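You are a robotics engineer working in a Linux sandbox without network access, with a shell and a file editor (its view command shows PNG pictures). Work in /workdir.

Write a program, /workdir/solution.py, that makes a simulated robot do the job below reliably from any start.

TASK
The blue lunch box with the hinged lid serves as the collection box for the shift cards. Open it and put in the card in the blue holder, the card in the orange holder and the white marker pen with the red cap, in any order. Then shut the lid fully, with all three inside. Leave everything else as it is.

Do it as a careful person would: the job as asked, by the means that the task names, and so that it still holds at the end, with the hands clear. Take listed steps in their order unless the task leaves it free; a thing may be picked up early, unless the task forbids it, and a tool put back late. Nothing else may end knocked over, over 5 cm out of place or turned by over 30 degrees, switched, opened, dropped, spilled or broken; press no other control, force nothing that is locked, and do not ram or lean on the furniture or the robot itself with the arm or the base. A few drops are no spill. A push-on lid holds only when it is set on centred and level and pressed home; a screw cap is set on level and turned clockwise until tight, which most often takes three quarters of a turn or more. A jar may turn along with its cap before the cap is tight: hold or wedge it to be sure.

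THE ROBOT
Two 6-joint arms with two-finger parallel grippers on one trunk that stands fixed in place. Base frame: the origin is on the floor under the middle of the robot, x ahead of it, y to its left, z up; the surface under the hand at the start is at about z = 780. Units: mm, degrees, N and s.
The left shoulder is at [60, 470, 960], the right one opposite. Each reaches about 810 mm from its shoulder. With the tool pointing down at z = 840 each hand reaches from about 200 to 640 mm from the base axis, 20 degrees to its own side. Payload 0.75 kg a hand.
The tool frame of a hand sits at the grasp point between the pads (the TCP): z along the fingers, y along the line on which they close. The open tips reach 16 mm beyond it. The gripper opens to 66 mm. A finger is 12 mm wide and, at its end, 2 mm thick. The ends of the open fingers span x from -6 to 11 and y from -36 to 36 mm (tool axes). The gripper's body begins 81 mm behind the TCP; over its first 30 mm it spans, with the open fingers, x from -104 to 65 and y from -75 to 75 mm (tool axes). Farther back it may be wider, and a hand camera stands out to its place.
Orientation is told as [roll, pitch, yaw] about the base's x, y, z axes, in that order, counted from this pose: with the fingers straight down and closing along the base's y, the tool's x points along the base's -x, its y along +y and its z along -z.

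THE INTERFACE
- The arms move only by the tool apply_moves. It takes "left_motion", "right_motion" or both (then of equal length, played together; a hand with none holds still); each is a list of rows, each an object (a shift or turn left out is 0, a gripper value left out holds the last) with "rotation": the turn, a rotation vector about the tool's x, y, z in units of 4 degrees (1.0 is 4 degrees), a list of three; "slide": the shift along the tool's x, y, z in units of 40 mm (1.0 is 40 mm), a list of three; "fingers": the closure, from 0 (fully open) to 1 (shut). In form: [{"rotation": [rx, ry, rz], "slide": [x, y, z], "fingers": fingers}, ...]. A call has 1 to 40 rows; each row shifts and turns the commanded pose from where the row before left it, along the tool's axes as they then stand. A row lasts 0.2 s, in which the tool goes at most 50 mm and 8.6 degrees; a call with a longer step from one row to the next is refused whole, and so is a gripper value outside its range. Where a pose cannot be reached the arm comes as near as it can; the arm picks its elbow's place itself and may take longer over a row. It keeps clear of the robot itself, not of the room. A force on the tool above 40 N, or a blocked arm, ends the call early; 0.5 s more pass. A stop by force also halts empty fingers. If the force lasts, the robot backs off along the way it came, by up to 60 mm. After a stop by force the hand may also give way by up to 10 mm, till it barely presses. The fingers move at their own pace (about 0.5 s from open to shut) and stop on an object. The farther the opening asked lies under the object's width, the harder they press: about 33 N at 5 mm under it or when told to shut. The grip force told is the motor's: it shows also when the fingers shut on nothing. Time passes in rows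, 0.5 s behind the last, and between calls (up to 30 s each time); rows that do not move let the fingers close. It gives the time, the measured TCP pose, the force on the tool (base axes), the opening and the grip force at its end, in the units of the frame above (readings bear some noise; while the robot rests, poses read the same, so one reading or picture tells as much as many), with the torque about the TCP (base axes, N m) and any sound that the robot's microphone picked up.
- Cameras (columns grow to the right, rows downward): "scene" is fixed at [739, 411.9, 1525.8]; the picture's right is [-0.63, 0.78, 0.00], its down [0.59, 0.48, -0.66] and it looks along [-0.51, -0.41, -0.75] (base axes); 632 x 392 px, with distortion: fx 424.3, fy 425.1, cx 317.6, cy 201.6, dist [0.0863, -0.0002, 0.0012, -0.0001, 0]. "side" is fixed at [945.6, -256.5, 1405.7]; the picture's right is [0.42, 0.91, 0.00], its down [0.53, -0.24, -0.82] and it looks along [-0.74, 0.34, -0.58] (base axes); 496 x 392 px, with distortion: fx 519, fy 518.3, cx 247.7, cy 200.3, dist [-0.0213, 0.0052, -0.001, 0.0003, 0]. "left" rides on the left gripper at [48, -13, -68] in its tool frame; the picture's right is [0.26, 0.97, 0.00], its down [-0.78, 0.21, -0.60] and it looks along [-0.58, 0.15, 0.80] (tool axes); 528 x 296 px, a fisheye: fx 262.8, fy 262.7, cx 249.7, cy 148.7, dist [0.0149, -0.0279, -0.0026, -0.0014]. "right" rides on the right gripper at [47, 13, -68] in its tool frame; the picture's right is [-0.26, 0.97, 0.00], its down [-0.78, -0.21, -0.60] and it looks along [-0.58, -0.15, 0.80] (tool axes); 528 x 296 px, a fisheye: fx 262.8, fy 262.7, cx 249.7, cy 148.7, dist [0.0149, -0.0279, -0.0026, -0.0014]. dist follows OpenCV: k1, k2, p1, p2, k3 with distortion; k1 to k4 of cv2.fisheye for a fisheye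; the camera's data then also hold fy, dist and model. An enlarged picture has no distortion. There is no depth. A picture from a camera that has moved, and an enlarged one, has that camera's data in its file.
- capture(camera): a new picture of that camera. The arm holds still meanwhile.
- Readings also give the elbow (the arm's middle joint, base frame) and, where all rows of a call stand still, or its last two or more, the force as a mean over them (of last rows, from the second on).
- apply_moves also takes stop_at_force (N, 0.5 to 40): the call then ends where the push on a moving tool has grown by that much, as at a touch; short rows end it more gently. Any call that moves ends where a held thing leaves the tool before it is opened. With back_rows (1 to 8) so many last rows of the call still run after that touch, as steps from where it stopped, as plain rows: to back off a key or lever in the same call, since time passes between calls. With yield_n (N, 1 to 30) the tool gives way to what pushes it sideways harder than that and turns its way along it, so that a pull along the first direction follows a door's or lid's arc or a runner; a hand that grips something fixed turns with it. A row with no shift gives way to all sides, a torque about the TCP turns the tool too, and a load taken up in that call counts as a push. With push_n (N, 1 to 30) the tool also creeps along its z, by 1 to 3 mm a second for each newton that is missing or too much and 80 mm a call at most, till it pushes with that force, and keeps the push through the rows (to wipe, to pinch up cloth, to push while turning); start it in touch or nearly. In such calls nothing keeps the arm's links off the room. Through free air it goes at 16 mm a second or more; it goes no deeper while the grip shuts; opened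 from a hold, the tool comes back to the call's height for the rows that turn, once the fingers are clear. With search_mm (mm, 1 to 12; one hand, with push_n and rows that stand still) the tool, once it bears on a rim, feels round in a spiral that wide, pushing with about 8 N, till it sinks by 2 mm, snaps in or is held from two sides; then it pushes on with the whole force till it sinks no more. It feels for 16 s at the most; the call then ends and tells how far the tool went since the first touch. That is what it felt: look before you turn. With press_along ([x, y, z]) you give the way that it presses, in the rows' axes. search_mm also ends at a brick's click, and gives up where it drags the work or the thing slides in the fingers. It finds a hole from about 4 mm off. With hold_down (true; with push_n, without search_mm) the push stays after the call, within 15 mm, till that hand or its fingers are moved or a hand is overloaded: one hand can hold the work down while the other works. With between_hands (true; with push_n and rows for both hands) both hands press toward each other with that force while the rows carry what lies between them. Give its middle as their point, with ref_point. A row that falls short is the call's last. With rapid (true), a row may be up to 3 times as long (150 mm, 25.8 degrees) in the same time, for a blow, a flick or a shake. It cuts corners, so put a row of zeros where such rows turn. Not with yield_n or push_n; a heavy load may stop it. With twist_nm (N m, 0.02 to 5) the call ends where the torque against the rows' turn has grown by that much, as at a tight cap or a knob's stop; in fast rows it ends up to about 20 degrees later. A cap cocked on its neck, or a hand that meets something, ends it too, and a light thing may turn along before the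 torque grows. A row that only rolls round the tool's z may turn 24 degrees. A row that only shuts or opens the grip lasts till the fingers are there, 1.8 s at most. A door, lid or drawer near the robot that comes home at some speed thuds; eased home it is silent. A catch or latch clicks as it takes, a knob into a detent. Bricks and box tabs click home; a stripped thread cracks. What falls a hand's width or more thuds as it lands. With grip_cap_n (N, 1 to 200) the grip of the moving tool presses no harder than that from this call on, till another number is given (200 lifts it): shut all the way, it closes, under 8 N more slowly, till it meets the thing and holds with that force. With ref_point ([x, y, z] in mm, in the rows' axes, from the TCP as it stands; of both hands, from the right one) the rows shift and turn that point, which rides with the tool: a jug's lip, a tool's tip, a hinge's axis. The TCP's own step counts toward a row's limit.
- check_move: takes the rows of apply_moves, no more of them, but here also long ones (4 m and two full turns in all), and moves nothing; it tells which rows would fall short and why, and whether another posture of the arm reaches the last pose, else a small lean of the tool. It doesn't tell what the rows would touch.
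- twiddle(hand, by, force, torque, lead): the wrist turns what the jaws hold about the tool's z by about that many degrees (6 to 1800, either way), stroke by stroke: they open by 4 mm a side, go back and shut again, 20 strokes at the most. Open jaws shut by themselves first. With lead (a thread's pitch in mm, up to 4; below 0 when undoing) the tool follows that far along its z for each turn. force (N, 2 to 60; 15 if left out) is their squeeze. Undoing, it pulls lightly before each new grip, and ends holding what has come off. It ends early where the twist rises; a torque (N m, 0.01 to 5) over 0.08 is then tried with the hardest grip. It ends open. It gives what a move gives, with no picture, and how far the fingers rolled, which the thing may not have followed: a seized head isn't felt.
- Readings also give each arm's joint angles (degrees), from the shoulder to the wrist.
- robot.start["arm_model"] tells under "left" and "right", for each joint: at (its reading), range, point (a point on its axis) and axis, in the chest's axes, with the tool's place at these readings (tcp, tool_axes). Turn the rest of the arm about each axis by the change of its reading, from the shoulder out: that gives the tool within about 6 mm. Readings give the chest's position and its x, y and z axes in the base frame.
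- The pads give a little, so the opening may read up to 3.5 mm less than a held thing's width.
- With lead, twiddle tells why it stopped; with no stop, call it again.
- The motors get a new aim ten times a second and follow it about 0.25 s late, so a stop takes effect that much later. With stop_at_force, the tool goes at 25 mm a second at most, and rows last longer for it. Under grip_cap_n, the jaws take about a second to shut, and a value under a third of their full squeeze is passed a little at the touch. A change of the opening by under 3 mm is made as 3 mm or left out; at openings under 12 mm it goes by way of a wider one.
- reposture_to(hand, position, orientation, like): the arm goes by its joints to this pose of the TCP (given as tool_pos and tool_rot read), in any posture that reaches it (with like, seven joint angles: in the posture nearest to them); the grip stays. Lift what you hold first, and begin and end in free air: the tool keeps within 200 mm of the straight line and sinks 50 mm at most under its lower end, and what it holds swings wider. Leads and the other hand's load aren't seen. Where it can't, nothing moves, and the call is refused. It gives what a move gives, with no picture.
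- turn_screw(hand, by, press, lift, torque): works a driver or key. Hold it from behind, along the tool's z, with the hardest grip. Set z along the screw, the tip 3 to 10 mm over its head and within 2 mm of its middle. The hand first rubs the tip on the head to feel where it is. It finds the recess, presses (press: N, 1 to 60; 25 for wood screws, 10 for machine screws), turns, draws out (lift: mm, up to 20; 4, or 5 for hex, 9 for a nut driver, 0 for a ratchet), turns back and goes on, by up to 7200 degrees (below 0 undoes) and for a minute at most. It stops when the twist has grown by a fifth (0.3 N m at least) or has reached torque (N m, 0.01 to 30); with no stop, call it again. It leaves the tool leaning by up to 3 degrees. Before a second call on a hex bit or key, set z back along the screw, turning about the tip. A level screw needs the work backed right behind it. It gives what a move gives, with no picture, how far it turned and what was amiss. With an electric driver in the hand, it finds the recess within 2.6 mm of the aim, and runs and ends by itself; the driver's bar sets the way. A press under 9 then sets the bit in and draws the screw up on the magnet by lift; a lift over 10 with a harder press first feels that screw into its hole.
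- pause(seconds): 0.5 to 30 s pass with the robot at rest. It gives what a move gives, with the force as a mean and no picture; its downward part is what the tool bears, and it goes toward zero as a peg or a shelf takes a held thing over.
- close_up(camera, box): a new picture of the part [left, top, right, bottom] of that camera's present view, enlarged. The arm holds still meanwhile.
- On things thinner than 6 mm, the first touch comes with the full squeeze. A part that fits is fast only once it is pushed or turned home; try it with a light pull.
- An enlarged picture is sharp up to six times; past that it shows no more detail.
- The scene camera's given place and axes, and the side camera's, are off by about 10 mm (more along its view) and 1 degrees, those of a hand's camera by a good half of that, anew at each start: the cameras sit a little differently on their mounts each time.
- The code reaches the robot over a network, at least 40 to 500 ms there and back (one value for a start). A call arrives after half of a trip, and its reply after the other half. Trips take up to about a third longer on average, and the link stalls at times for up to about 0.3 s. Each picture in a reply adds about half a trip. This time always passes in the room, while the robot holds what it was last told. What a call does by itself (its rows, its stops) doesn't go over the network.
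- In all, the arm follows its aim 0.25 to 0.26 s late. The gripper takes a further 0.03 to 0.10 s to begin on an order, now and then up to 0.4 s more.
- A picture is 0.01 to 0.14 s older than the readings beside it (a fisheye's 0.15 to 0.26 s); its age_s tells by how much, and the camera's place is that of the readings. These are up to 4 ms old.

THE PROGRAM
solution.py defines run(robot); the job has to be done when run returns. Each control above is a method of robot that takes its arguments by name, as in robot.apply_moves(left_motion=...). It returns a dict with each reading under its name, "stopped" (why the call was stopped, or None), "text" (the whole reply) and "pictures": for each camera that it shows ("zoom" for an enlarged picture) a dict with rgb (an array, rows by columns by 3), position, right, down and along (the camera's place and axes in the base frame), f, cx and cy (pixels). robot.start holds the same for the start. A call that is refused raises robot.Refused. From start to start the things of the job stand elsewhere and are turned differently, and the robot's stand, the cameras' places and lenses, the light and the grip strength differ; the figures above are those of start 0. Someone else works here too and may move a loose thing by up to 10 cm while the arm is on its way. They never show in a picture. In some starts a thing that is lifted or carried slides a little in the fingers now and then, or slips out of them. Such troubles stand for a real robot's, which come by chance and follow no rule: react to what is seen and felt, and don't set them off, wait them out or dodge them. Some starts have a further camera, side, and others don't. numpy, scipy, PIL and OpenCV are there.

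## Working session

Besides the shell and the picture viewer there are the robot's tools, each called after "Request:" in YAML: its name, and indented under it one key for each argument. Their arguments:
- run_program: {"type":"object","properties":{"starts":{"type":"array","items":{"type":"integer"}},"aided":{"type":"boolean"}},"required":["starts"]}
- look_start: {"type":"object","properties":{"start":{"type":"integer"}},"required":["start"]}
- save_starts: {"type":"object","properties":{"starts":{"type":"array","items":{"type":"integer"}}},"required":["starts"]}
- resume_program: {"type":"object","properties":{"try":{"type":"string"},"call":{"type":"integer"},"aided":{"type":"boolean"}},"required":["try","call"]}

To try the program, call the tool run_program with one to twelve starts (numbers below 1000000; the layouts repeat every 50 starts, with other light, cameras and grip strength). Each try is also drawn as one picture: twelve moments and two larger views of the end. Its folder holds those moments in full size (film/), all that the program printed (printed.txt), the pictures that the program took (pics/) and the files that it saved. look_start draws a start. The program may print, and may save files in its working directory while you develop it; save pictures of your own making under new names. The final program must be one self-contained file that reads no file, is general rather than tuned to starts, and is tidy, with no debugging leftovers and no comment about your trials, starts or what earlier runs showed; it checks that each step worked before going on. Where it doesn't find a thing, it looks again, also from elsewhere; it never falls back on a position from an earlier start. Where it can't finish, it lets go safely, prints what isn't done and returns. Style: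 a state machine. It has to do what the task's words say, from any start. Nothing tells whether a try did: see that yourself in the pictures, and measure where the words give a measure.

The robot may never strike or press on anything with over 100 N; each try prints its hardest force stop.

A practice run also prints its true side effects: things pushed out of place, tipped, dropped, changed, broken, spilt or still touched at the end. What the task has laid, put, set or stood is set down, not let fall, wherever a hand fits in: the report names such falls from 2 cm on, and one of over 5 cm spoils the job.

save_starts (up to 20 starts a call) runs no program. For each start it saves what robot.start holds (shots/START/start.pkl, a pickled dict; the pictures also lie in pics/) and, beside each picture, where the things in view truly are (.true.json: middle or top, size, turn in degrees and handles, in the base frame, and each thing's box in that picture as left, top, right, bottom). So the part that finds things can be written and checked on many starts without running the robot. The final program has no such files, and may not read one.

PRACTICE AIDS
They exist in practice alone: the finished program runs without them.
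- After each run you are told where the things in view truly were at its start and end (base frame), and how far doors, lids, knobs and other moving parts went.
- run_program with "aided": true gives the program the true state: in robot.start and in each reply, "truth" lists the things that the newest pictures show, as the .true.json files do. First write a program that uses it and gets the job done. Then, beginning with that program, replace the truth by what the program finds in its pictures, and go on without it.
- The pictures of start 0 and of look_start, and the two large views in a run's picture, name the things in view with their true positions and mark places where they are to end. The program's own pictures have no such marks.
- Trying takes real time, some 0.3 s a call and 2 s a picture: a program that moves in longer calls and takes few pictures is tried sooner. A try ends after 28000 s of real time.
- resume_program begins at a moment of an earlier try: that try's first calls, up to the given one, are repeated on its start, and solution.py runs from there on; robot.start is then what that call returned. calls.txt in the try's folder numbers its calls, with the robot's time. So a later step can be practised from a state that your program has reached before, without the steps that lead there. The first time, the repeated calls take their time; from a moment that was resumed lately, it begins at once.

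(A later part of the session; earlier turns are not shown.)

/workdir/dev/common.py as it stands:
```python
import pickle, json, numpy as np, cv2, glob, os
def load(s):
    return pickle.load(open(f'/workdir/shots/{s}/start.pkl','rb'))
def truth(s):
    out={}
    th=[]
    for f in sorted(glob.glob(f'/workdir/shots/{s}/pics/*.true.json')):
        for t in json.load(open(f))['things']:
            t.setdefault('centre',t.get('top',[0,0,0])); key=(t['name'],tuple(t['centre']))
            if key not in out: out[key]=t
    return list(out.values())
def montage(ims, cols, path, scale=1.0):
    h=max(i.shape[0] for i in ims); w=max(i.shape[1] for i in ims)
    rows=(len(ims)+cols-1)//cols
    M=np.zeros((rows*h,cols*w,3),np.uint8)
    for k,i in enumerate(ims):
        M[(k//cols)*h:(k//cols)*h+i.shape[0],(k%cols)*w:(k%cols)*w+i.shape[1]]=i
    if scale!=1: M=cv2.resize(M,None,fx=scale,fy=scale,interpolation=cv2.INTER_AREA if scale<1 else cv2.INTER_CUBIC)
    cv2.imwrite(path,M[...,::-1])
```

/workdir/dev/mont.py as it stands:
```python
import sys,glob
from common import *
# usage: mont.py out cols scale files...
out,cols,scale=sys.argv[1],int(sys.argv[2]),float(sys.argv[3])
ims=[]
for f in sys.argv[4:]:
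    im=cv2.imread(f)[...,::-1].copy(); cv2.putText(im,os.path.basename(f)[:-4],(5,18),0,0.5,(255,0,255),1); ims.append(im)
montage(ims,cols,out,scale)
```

```bash
cd /workdir; grep -v "find F\|lookout\|plan_lid\|choose" runs/018_start18/log.txt | cut -c1-190
```

```text
[0 0s] find_box
     front 0.38 [449.4  69.4  11.3]
     front 0.66 [443.7  56.9  12. ]
     gauge 1.70 [ 688. -188.    0.] [ 700. -210.    0.]
     find H shut 150 (sc 0.64 sup 0.96, ([450.8,  51.6,  13.2]), err, ([1.2, 2.7, 1.2]), x, ([-1.6,  2.1, -1.9]))
     front 0.19 [450.8  51.6  13.2]
    = shut -0.0 box [450.   48.4  11.7] [ 0.4 -0.5 -0.4] home [450.   48.4  11.7] front 1.23 {} []
[11 33s] survey
    = shut -0.0 box [449.9  48.6  11.7] [ 0.3 -0.3 -0.4] home [450.   48.4  11.7] front 1.23 {'b': [495.0, 259.0, 16.0], 'o': [362.0, -168.0, 162.0], 'p': [322.0, -5.0, 265.0]} []
[14 56s] pick pen left 0.8 [ 0.  0. 20.] [600. 210. 210.]
     find H pen 40 (sc 0.44 sup 0.91, ([321.6,  -3.5, 263.9]), err, ([ 1.6,  5.5, -2.1]), x, ([ 0.2, -0.1, -2.4]))
    sight pen err [ 1.6  5.5 -2.1] twist [1.5 2.3 1.6] lift -4.3 mount 1.00
     find H pen 40 (sc 0.39 sup 0.89, ([319.6,  -5.9, 263.6]), err, ([-0.4,  3.1, -2.4]), x, ([-0.2,  0. , -1.6]))
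    sight pen err [-0.4  3.1 -2.4] twist [1.5 2.1 1.5] lift -5.9 mount 1.00
     line left off [ 0.9 -0.4  0.6] F [1.5, -4.7, 5.6] w 35.0
     grip 0 15.7
     line left off [0.8 0.5 1.4] F [-1.6, 4.0, -9.2] w 15.7
[27 82s] set_down pen left 1.3 [ 0.  0. 20.] [600. 210. 210.]
     line left off [ 1.1 -0.7  1.6] F [4.8, -1.1, 6.7] w 15.4
     line left off [-0.  -0.7  0.7] F [-2.3, -0.1, -9.3] w 32.5
[33 96s] survey
    = shut -0.0 box [450.   48.5  11.7] [ 0.4 -0.4 -0.4] home [450.   48.4  11.7] front 1.23 {'b': [495.0, 259.0, 16.0], 'o': [363.0, -168.0, 162.0], 'p': [605.0, 202.0, 212.0]} []
[37 114s] open_lid
     find H shut 40 (sc 0.54 sup 0.88, ([441.9,  44.6,   8.7]), err, ([-7.6, -4.3, -3.4]), x, ([-2. , -1.6,  7.2]))
    sight box err [-6.9 -4.1 -0.4] twist [ 2.3 -1.8  1.1] lift 1.4 mount 1.00
     front 0.00 [442.7  44.8  11.7]
     line left off [ 1.1 -0.2  0.2] F [18.5, -15.1, 1.0] w 66.1
     line left off [-0.1  0.3 -1.3] F [12.7, -11.1, -2.3] w 66.1
    played box reached [ 1.1 -0.2  0.2] lid 105.0 box [436.9  48.   13.9]
[46 144s] survey
    = open 105.0 box [437.4  47.8  13.5] [ 0.5 -0.2 -0.4] home [450.   48.4  11.7] front 1.23 {'b': [495.0, 259.0, 16.0], 'o': [363.0, -168.0, 162.0], 'p': [605.0, 202.0, 212.0]} []
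[50 158s] pick blue card left 0.1 [0. 0. 0.] None
     find H blue card 40 (sc 0.65 sup 0.93, ([494.3, 262.7,  16. ]), err, ([ 5.3,  0.7, -1. ]), x, ([-0.1,  0.6, -2.3]))
    sight blue card err [ 5.3  0.7 -1. ] twist [ 2.3 -1.1  1.1] lift -0.9 mount 1.00
     find H blue card 40 (sc 0.60 sup 0.93, ([491.6, 262.5,  15.8]), err, ([ 2.6,  0.5, -1.2]), x, ([0.3, 0.5, 0.4]))
    sight blue card err [ 2.6  0.5 -1.2] twist [ 1.8 -0.8  1.1] lift -0.5 mount 1.00
     line left off [0.7 0.2 4.1] F [2.5, -1.3, 13.0] w 66.1
     grip 0 52.9
     line left off [-0.3  0.2 -0.3] F [-0.4, -0.2, -9.2] w 52.9
[63 182s] stow blue card left 0.7 [0. 0. 0.] None
     find H open 40 (sc 0.24 sup 0.72, ([439.5,  48.2,  15. ]), err, ([2.7, 0.2, 1.1]), x, ([-1.6,  1.5,  4.4]))
    sight box err [ 1.5 -0.4 -0.4] twist [1.9 1.3 2.8] lift 3.9 mount 1.00
     line left off [ 1.3 -0.3  3.3] F [-9.1, 11.5, 7.4] w 52.9
     line left off [ 0.9 -0.  -2. ] F [0.8, 0.5, -9.5] w 65.8
     inside 0.64 [438.4  65.6  30. ] [ 6.4  1.6 -1. ]
[73 210s] survey
    = open 105.0 box [440.3  42.9  13.2] [ 0.4 -0.1 -0.7] home [450.   48.4  11.7] front 1.23 {'o': [363.0, -168.0, 162.0], 'p': [605.0, 202.0, 212.0]} ['blue card']
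[77 226s] pick orange card right 0.6 [-30.   0.   0.] None
     find H orange card 40 (sc 0.37 sup 0.98, ([ 356.6, -167.5,  165.1]), err, ([-5.4,  0.5,  3.1]), x, ([1.2, 4.6, 5.1]))
    sight orange card err [-5.4  0.5  3.1] twist [-0.2 -4.7  0.1] lift 5.1 mount 1.00
     find H orange card 40 (sc 0.61 sup 0.99, ([ 358.2, -166.2,  165.7]), err, ([-3.8,  1.8,  3.7]), x, ([ 0.1, -0.2,  0.1]))
    sight orange card err [-3.8  1.8  3.7] twist [-0.1 -4.6  0.1] lift 5.3 mount 1.00
     line right off [0.9 0.3 4.5] F [2.8, 1.3, 12.3] w 65.5
     grip 0 52.9
     line right off [-1.5 -0.3 -1. ] F [0.2, -0.3, -8.6] w 52.9
[89 247s] stow orange card right 0.6 [-30.   0.   0.] None
     find H open 40 (sc 0.23 sup 0.34, ([457.8,  86.6,  28. ]), err, ([17.9, 43.5, 14.1]), x, ([-0.5, -0.5, -0. ]))
   EXC Setback('the box is not where it was')
[92 256s] recover
     line right off [0.7 0.3 1.5] F [8.4, 7.2, -4.9] w 52.9
[97 263s] stow orange card right 0.6 [-30.   0.   0.] None
     find H open 40 (sc 0.23 sup 0.64, ([432. ,  46.6,  16.2]), err, ([-7.9,  3.6,  2.3]), x, ([-2.8,  2.7, -1. ]))
    sight box err [-1.1  4.5 -0.7] twist [-1.7 -2.6  4.3] lift 4.3 mount 1.00
   call 102 STOPPED stopped in row 11 (right hand): the held thing left the tool; the commanded pose is now the measured one
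   EXC Setback('the right arm stopped: stopped in row 11 (right hand): the held thing left the tool; the commanded pose is now the measured one')
[102 277s] recover
     line right off [-0.3 -0.3 -1.2] F [-1.2, 0.4, -7.4] w 16.0
[107 283s] survey
    = open 105.0 box [440.4  42.9  13.2] [ 0.5 -0.1 -0.7] home [450.   48.4  11.7] front 1.23 {'p': [605.0, 202.0, 212.0]} ['blue card']
[112 299s] search
     inside 0.01 [416.4 -38.1  67.5] [-37.6 -38.1 -35.5]
     find H orange card 460 None
     find H orange card 460 None
     find H orange card 460 None
     find H orange card 460 None
     find H orange card 460 None
     find H orange card 460 None
[142 377s] survey
    = open 105.0 box [440.3  42.9  13.2] [ 0.5 -0.2 -0.7] home [450.   48.4  11.7] front 1.23 {'p': [605.0, 202.0, 212.0]} ['blue card']
[146 390s] search
     inside 0.01 [416.3 -38.1  67.5] [-37.7 -38.1 -35.5]
     find H orange card 460 None
     find H orange card 460 None
     find H orange card 460 None
     find H orange card 460 None
     find H orange card 460 None
     find H orange card 460 None
[176 460s] survey
    = open 105.0 box [440.3  42.7  13.2] [ 0.4 -0.3 -0.7] home [450.   48.4  11.7] front 1.23 {'p': [605.0, 202.0, 212.0]} ['blue card']
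[180 471s] pick pen left 0.2 [15.  0. 10.] None
     find H pen 40 (sc 0.65 sup 0.99, ([600.2, 212.6, 211.2]), err, ([ 0.2,  4.6, -1.8]), x, ([-1. ,  0.8,  0.8]))
    sight pen err [ 0.2  4.6 -1.8] twist [1.6 0.1 2.5] lift 4.6 mount 1.00
     find H pen 40 (sc 0.67 sup 0.83, ([600.9, 208.2, 211. ]), err, ([ 0.9,  0.2, -2. ]), x, ([-0.2,  0.2, -0.7]))
    sight pen err [ 0.9  0.2 -2. ] twist [ 1.5 -0.1  2.4] lift 3.9 mount 1.00
     line left off [ 1.4 -1.5  8.7] F [3.0, -3.1, 14.7] w 35.6
   call 193 STOPPED stopped in row 1 (left hand): the force on the tool passed its limit at 40 N (the readings are from after the stop); the commanded pose is now the measured one
   EXC Setback('the left arm stopped: stopped in row 1 (left hand): the force on the tool passed its limit at 40 N (the readings are from after the stop); the commanded pose is now the measu
[193 493s] recover
     line left off [-2.3  0.4 -5. ] F [-1.7, 0.5, -10.2] w 18.8
[197 496s] survey
    = open 105.0 box [440.4  42.8  13.2] [ 0.5 -0.2 -0.7] home [450.   48.4  11.7] front 1.23 {'p': [604.0, 203.0, 212.0]} ['blue card']
[202 509s] pick pen left 0.2 [15.  0. 10.] None
     find H pen 40 (sc 0.68 sup 0.98, ([599.4, 213.3, 211.4]), err, ([ 0.4,  4.3, -1.6]), x, ([-0.1,  0.5, -2.4]))
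    sight pen err [ 0.4  4.3 -1.6] twist [ 1.8 -0.6  2.4] lift 1.5 mount 1.00
     find H pen 40 (sc 0.64 sup 0.96, ([597.4, 209.1, 211.5]), err, ([-1.6,  0.1, -1.5]), x, ([-1. ,  1.2, -1. ]))
    sight pen err [-1.6  0.1 -1.5] twist [ 1.6 -2.2  2. ] lift 0.5 mount 1.00
     line left off [ 1.1 -0.3  5.4] F [-1.7, 0.6, 10.5] w 35.3
     grip 0 15.7
     line left off [-3.5  1.  -5. ] F [-2.9, 1.3, -9.7] w 15.7
[215 531s] stow pen left 0.2 [15.  0. 10.] None
     find H open 40 (sc 0.39 sup 0.13, ([436. ,  50.5,  29.3]), err, ([-3.9,  7.4, 15.4]), x, ([-2.6,  0.4,  2.3]))
   EXC Setback('the box is not where it was')
[219 544s] recover
[222 550s] stow pen left 0.2 [15.  0. 10.] None
     find H open 40 (sc 0.40 sup 0.13, ([441.2,  47.7,  26.9]), err, ([ 1.4,  4.7, 13.1]), x, ([-3.1, -0.4,  2. ]))
   EXC Setback('the box is not where it was')
[225 555s] recover
[228 561s] stow pen left 0.2 [15.  0. 10.] None
     find H open 40 (sc 0.39 sup 0.14, ([438.8,  44.1,  25.9]), err, ([-1.,  1., 12.]), x, ([-3.6,  0.6,  1.4]))
   EXC Setback('the box is not where it was')
[231 566s] recover
[234 571s] set_down pen left 0.2 [15.  0. 10.] [597.4 209.1 211.5]
     line left off [1.7 0.3 5.2] F [-12.2, 7.4, 7.6] w 15.7
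     line left off [-0.9  1.4 -1.6] F [-2.1, 1.0, -10.6] w 31.6
[240 582s] survey
    = open 105.0 box [440.3  42.9  13.2] [ 0.4 -0.2 -0.7] home [450.   48.4  11.7] front 1.23 {'p': [602.0, 208.0, 211.0]} ['blue card']
[244 597s] pick pen left 0.2 [15.  0. 10.] None
     find H pen 40 (sc 0.69 sup 1.00, ([593.4, 215.4, 211.6]), err, ([-3.6,  2.4, -0.4]), x, ([-0.4,  0.8, -0.8]))
    sight pen err [-3.6  2.4 -0.4] twist [ 1.8 -3.1  1.9] lift -0.3 mount 1.00
     find H pen 40 (sc 0.68 sup 0.98, ([594.7, 212.7, 211.7]), err, ([-2.3, -0.3, -0.3]), x, ([-0.6,  0.7, -1. ]))
    sight pen err [-2.3 -0.3 -0.3] twist [ 1.7 -4.   1.7] lift -1.3 mount 1.00
     line left off [ 0.2 -0.3  3.7] F [6.8, -5.0, 14.4] w 35.6
     grip 0 15.4
     line left off [ 0.6 -1.5 -0.6] F [-2.1, 1.4, -9.5] w 15.4
[257 619s] stow pen left 0.2 [15.  0. 10.] None
     find H open 40 (sc 0.38 sup 0.65, ([436.2,  40.7,  12.1]), err, ([-3.6, -2.3, -1.8]), x, ([-6. , -0.2,  7. ]))
    sight box err [-3.4 -2.5 -0.7] twist [-0.4  1.6  0.1] lift 5.7 mount 1.00
     line left off [ 0.3 -1.8  4.4] F [8.4, -5.8, 9.5] w 15.4
     line left off [-0.7 -1.7  1.2] F [-3.0, 1.0, -9.2] w 32.5
     inside 0.76 [442.5  43.6 112.5] [-4.5  2.6 -4.5]
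[269 641s] survey
    = open 105.0 box [440.3  42.8  13.2] [ 0.4 -0.3 -0.7] home [450.   48.4  11.7] front 1.23 {} ['blue card', 'pen']
[273 654s] shut_lid
     find H open 40 (sc 0.45 sup 0.65, ([432.8,  44.1,  14.6]), err, ([-7. ,  1.1,  0.7]), x, ([-0.7,  1.7, -1.5]))
    sight box err [-6.3 -0.9 -0.7] twist [-2.7  1.4  0.1] lift 4.2 mount 1.00
     line left off [-0.1 -0.7  1.9] F [-19.9, 13.4, 4.6] w 66.1
   call 282 ['heard: click'] lid -0.0
     line left off [-0.4 -1.3  2.1] F [-3.8, 2.3, -8.5] w 65.5
    played box reached [-0.1 -0.7  1.9] lid -0.0 box [439.9  43.   13.9]
[282 673s] survey
    = shut -0.0 box [440.6  42.9  13.2] [ 0.8 -0.1 -0.7] home [450.   48.4  11.7] front 1.23 {} ['blue card', 'pen']
[286 686s] press_lid
     find H shut 40 (sc 0.56 sup 1.00, ([440.7,  42.5,  14.3]), err, ([ 0.8, -0.6,  0.4]), x, ([ 0.6,  1.7, -5.9]))
    sight box err [-0.3 -0.5 -0.7] twist [-2.8 -0.6  0.8] lift -1.7 mount 1.00
     grip 0.0 0.0
     line left off [ 3.5 -2.7 16.2] F [0.9, -1.0, 17.2] w 0.0
     line left off [0.9 0.6 1.2] F [-1.5, 2.1, -8.8] w 0.0
    played box reached [ 3.5 -2.7 16.2] lid -0.0 box [442.9  40.3  13.3]
[295 698s] survey
    = shut -0.0 box [443.9  40.1  12.7] [ 1.  -0.2 -0.6] home [450.   48.4  11.7] front 1.23 {} ['blue card', 'pen']
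[300 708s] finish
```

```bash
cd /workdir; ls runs/018_start18/pics/*.png | xargs -n1 basename | tr '\n' ' '; sed -n 98,112p runs/018_start18/calls.txt | cut -c1-160; cd dev; R=../runs/018_start18/pics; python3 mont.py ../tmp/a.png 3 1 $(ls $R/09[0-9]_right.png $R/10[0-9]_right.png $R/11[0-9]_{left,right}.png $R/22[0-4]_left.png $R/26[0-9]_left.png 2>/dev/null) $(ls ../runs/018_start1/pics/09[0-4]_left.png)
```

```text
000_left.png 000_right.png 000_scene.png 000_side.png 007_scene.png 008_side.png 009_zoom.png 010_zoom.png 014_left.png 017_scene.png 018_side.png 022_left.png 026_left.png 048_scene.png 049_side.png 054_left.png 065_scene.png 066_side.png 071_left.png 074_left.png 085_left.png 094_left.png 098_scene.png 099_side.png 104_right.png 107_right.png 116_right.png 120_scene.png 121_side.png 124_right.png 137_scene.png 138_side.png 142_left.png 146_left.png 152_right.png 156_right.png 162_left.png 165_left.png 172_right.png 176_scene.png 177_side.png 181_left.png 184_left.png 190_right.png 195_right.png 200_left.png 203_left.png 210_right.png 213_scene.png 214_side.png 218_left.png 221_left.png 236_scene.png 237_side.png 241_left.png 244_left.png 255_left.png 257_scene.png 258_side.png 261_left.png 263_scene.png 264_side.png 267_left.png 269_scene.png 270_side.png 280_scene.png 281_side.png 285_left.png 288_left.png 299_left.png 307_left.png 311_scene.png 312_side.png 316_left.png 325_scene.png 326_side.png 330_left.png 339_scene.png 340_side.png 98 271.4 s apply_moves
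99 272.4 s pause
100 272.5 s capture
101 280.8 s apply_moves
102 284.0 s apply_moves
103 285.0 s pause
104 286.1 s pause
105 287.0 s apply_moves
106 287.8 s reposture_to
107 290.2 s apply_moves
108 298.9 s apply_moves
109 305.6 s apply_moves
110 306.6 s apply_moves
111 306.7 s capture
112 306.8 s capturels: cannot access '../runs/018_start1/pics/09[0-4]_left.png': No such file or directory
```

View /workdir/tmp/a.png

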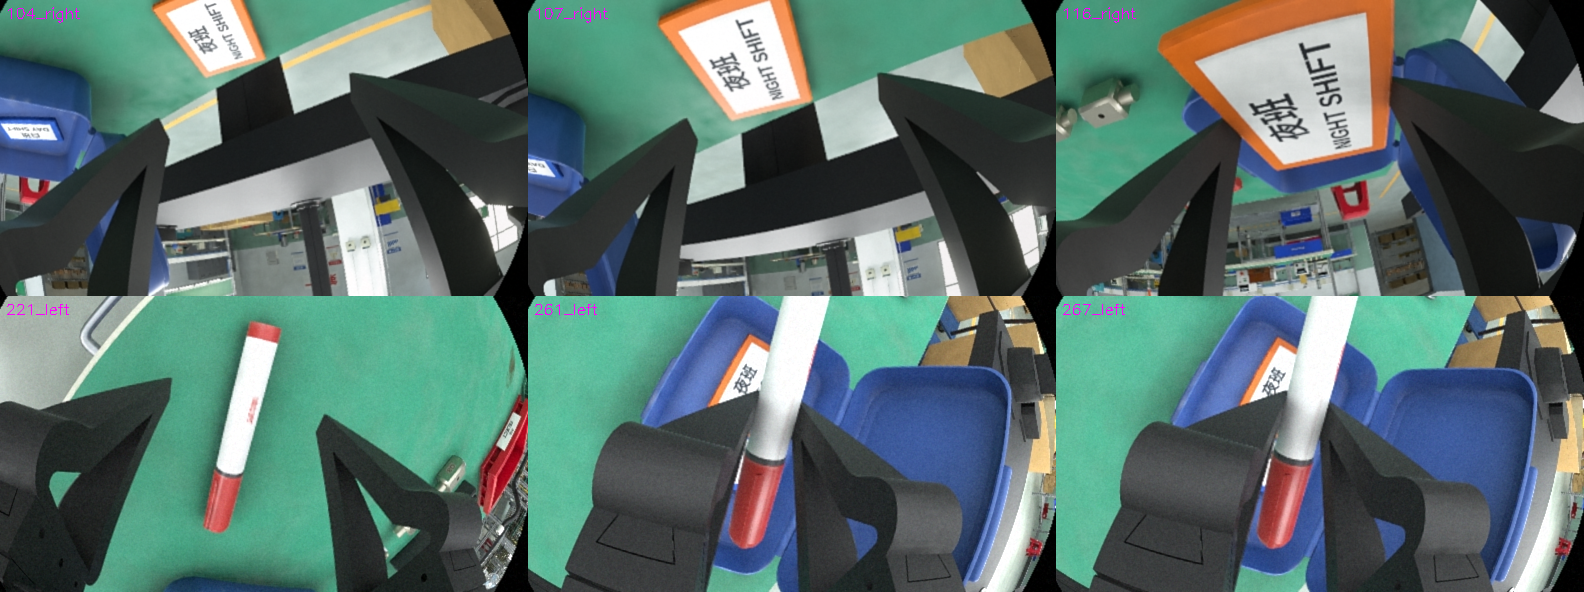

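```bash
cd /workdir/dev; R=../runs/018_start18/pics; python3 mont.py ../tmp/a.png 3 1 $R/124_right.png $R/137_scene.png $R/138_side.png $R/142_left.png $R/307_left.png $R/316_left.png; ls ../runs/018_start18/film; cat ../runs/018_start18/printed.txt | head
```

```text
00_0s.png
01_35s.png
02_88s.png
03_135s.png
04_200s.png
05_268s.png
06_408s.png
07_540s.png
08_616s.png
09_688s.png
10_772s.png
11_822s.png
Setback in stow: the box is not where it was
Setback in stow: the right arm stopped: stopped in row 11 (right hand): the held thing left the tool; the commanded pose is now the measured one
Setback in pick: the left arm stopped: stopped in row 1 (left hand): the force on the tool passed its limit at 40 N (the readings are from after the stop); the commanded pose is now the measured one
Setback in stow: the box is not where it was
Setback in stow: the box is not where it was
Setback in stow: the box is not where it was
Not done: the orange card is not in the box.
{'pick': 6, 'set_down': 2, ('moved', 'pen'): 2, 'open_lid': 1, 'stow': 7, 'recover': 6, ('carry', 3): 1, 'search': 2, ('not found', 'orange card'): 2, ('carry', 5): 3, 'shut_lid': 1, 'press_lid': 1} 709s
```

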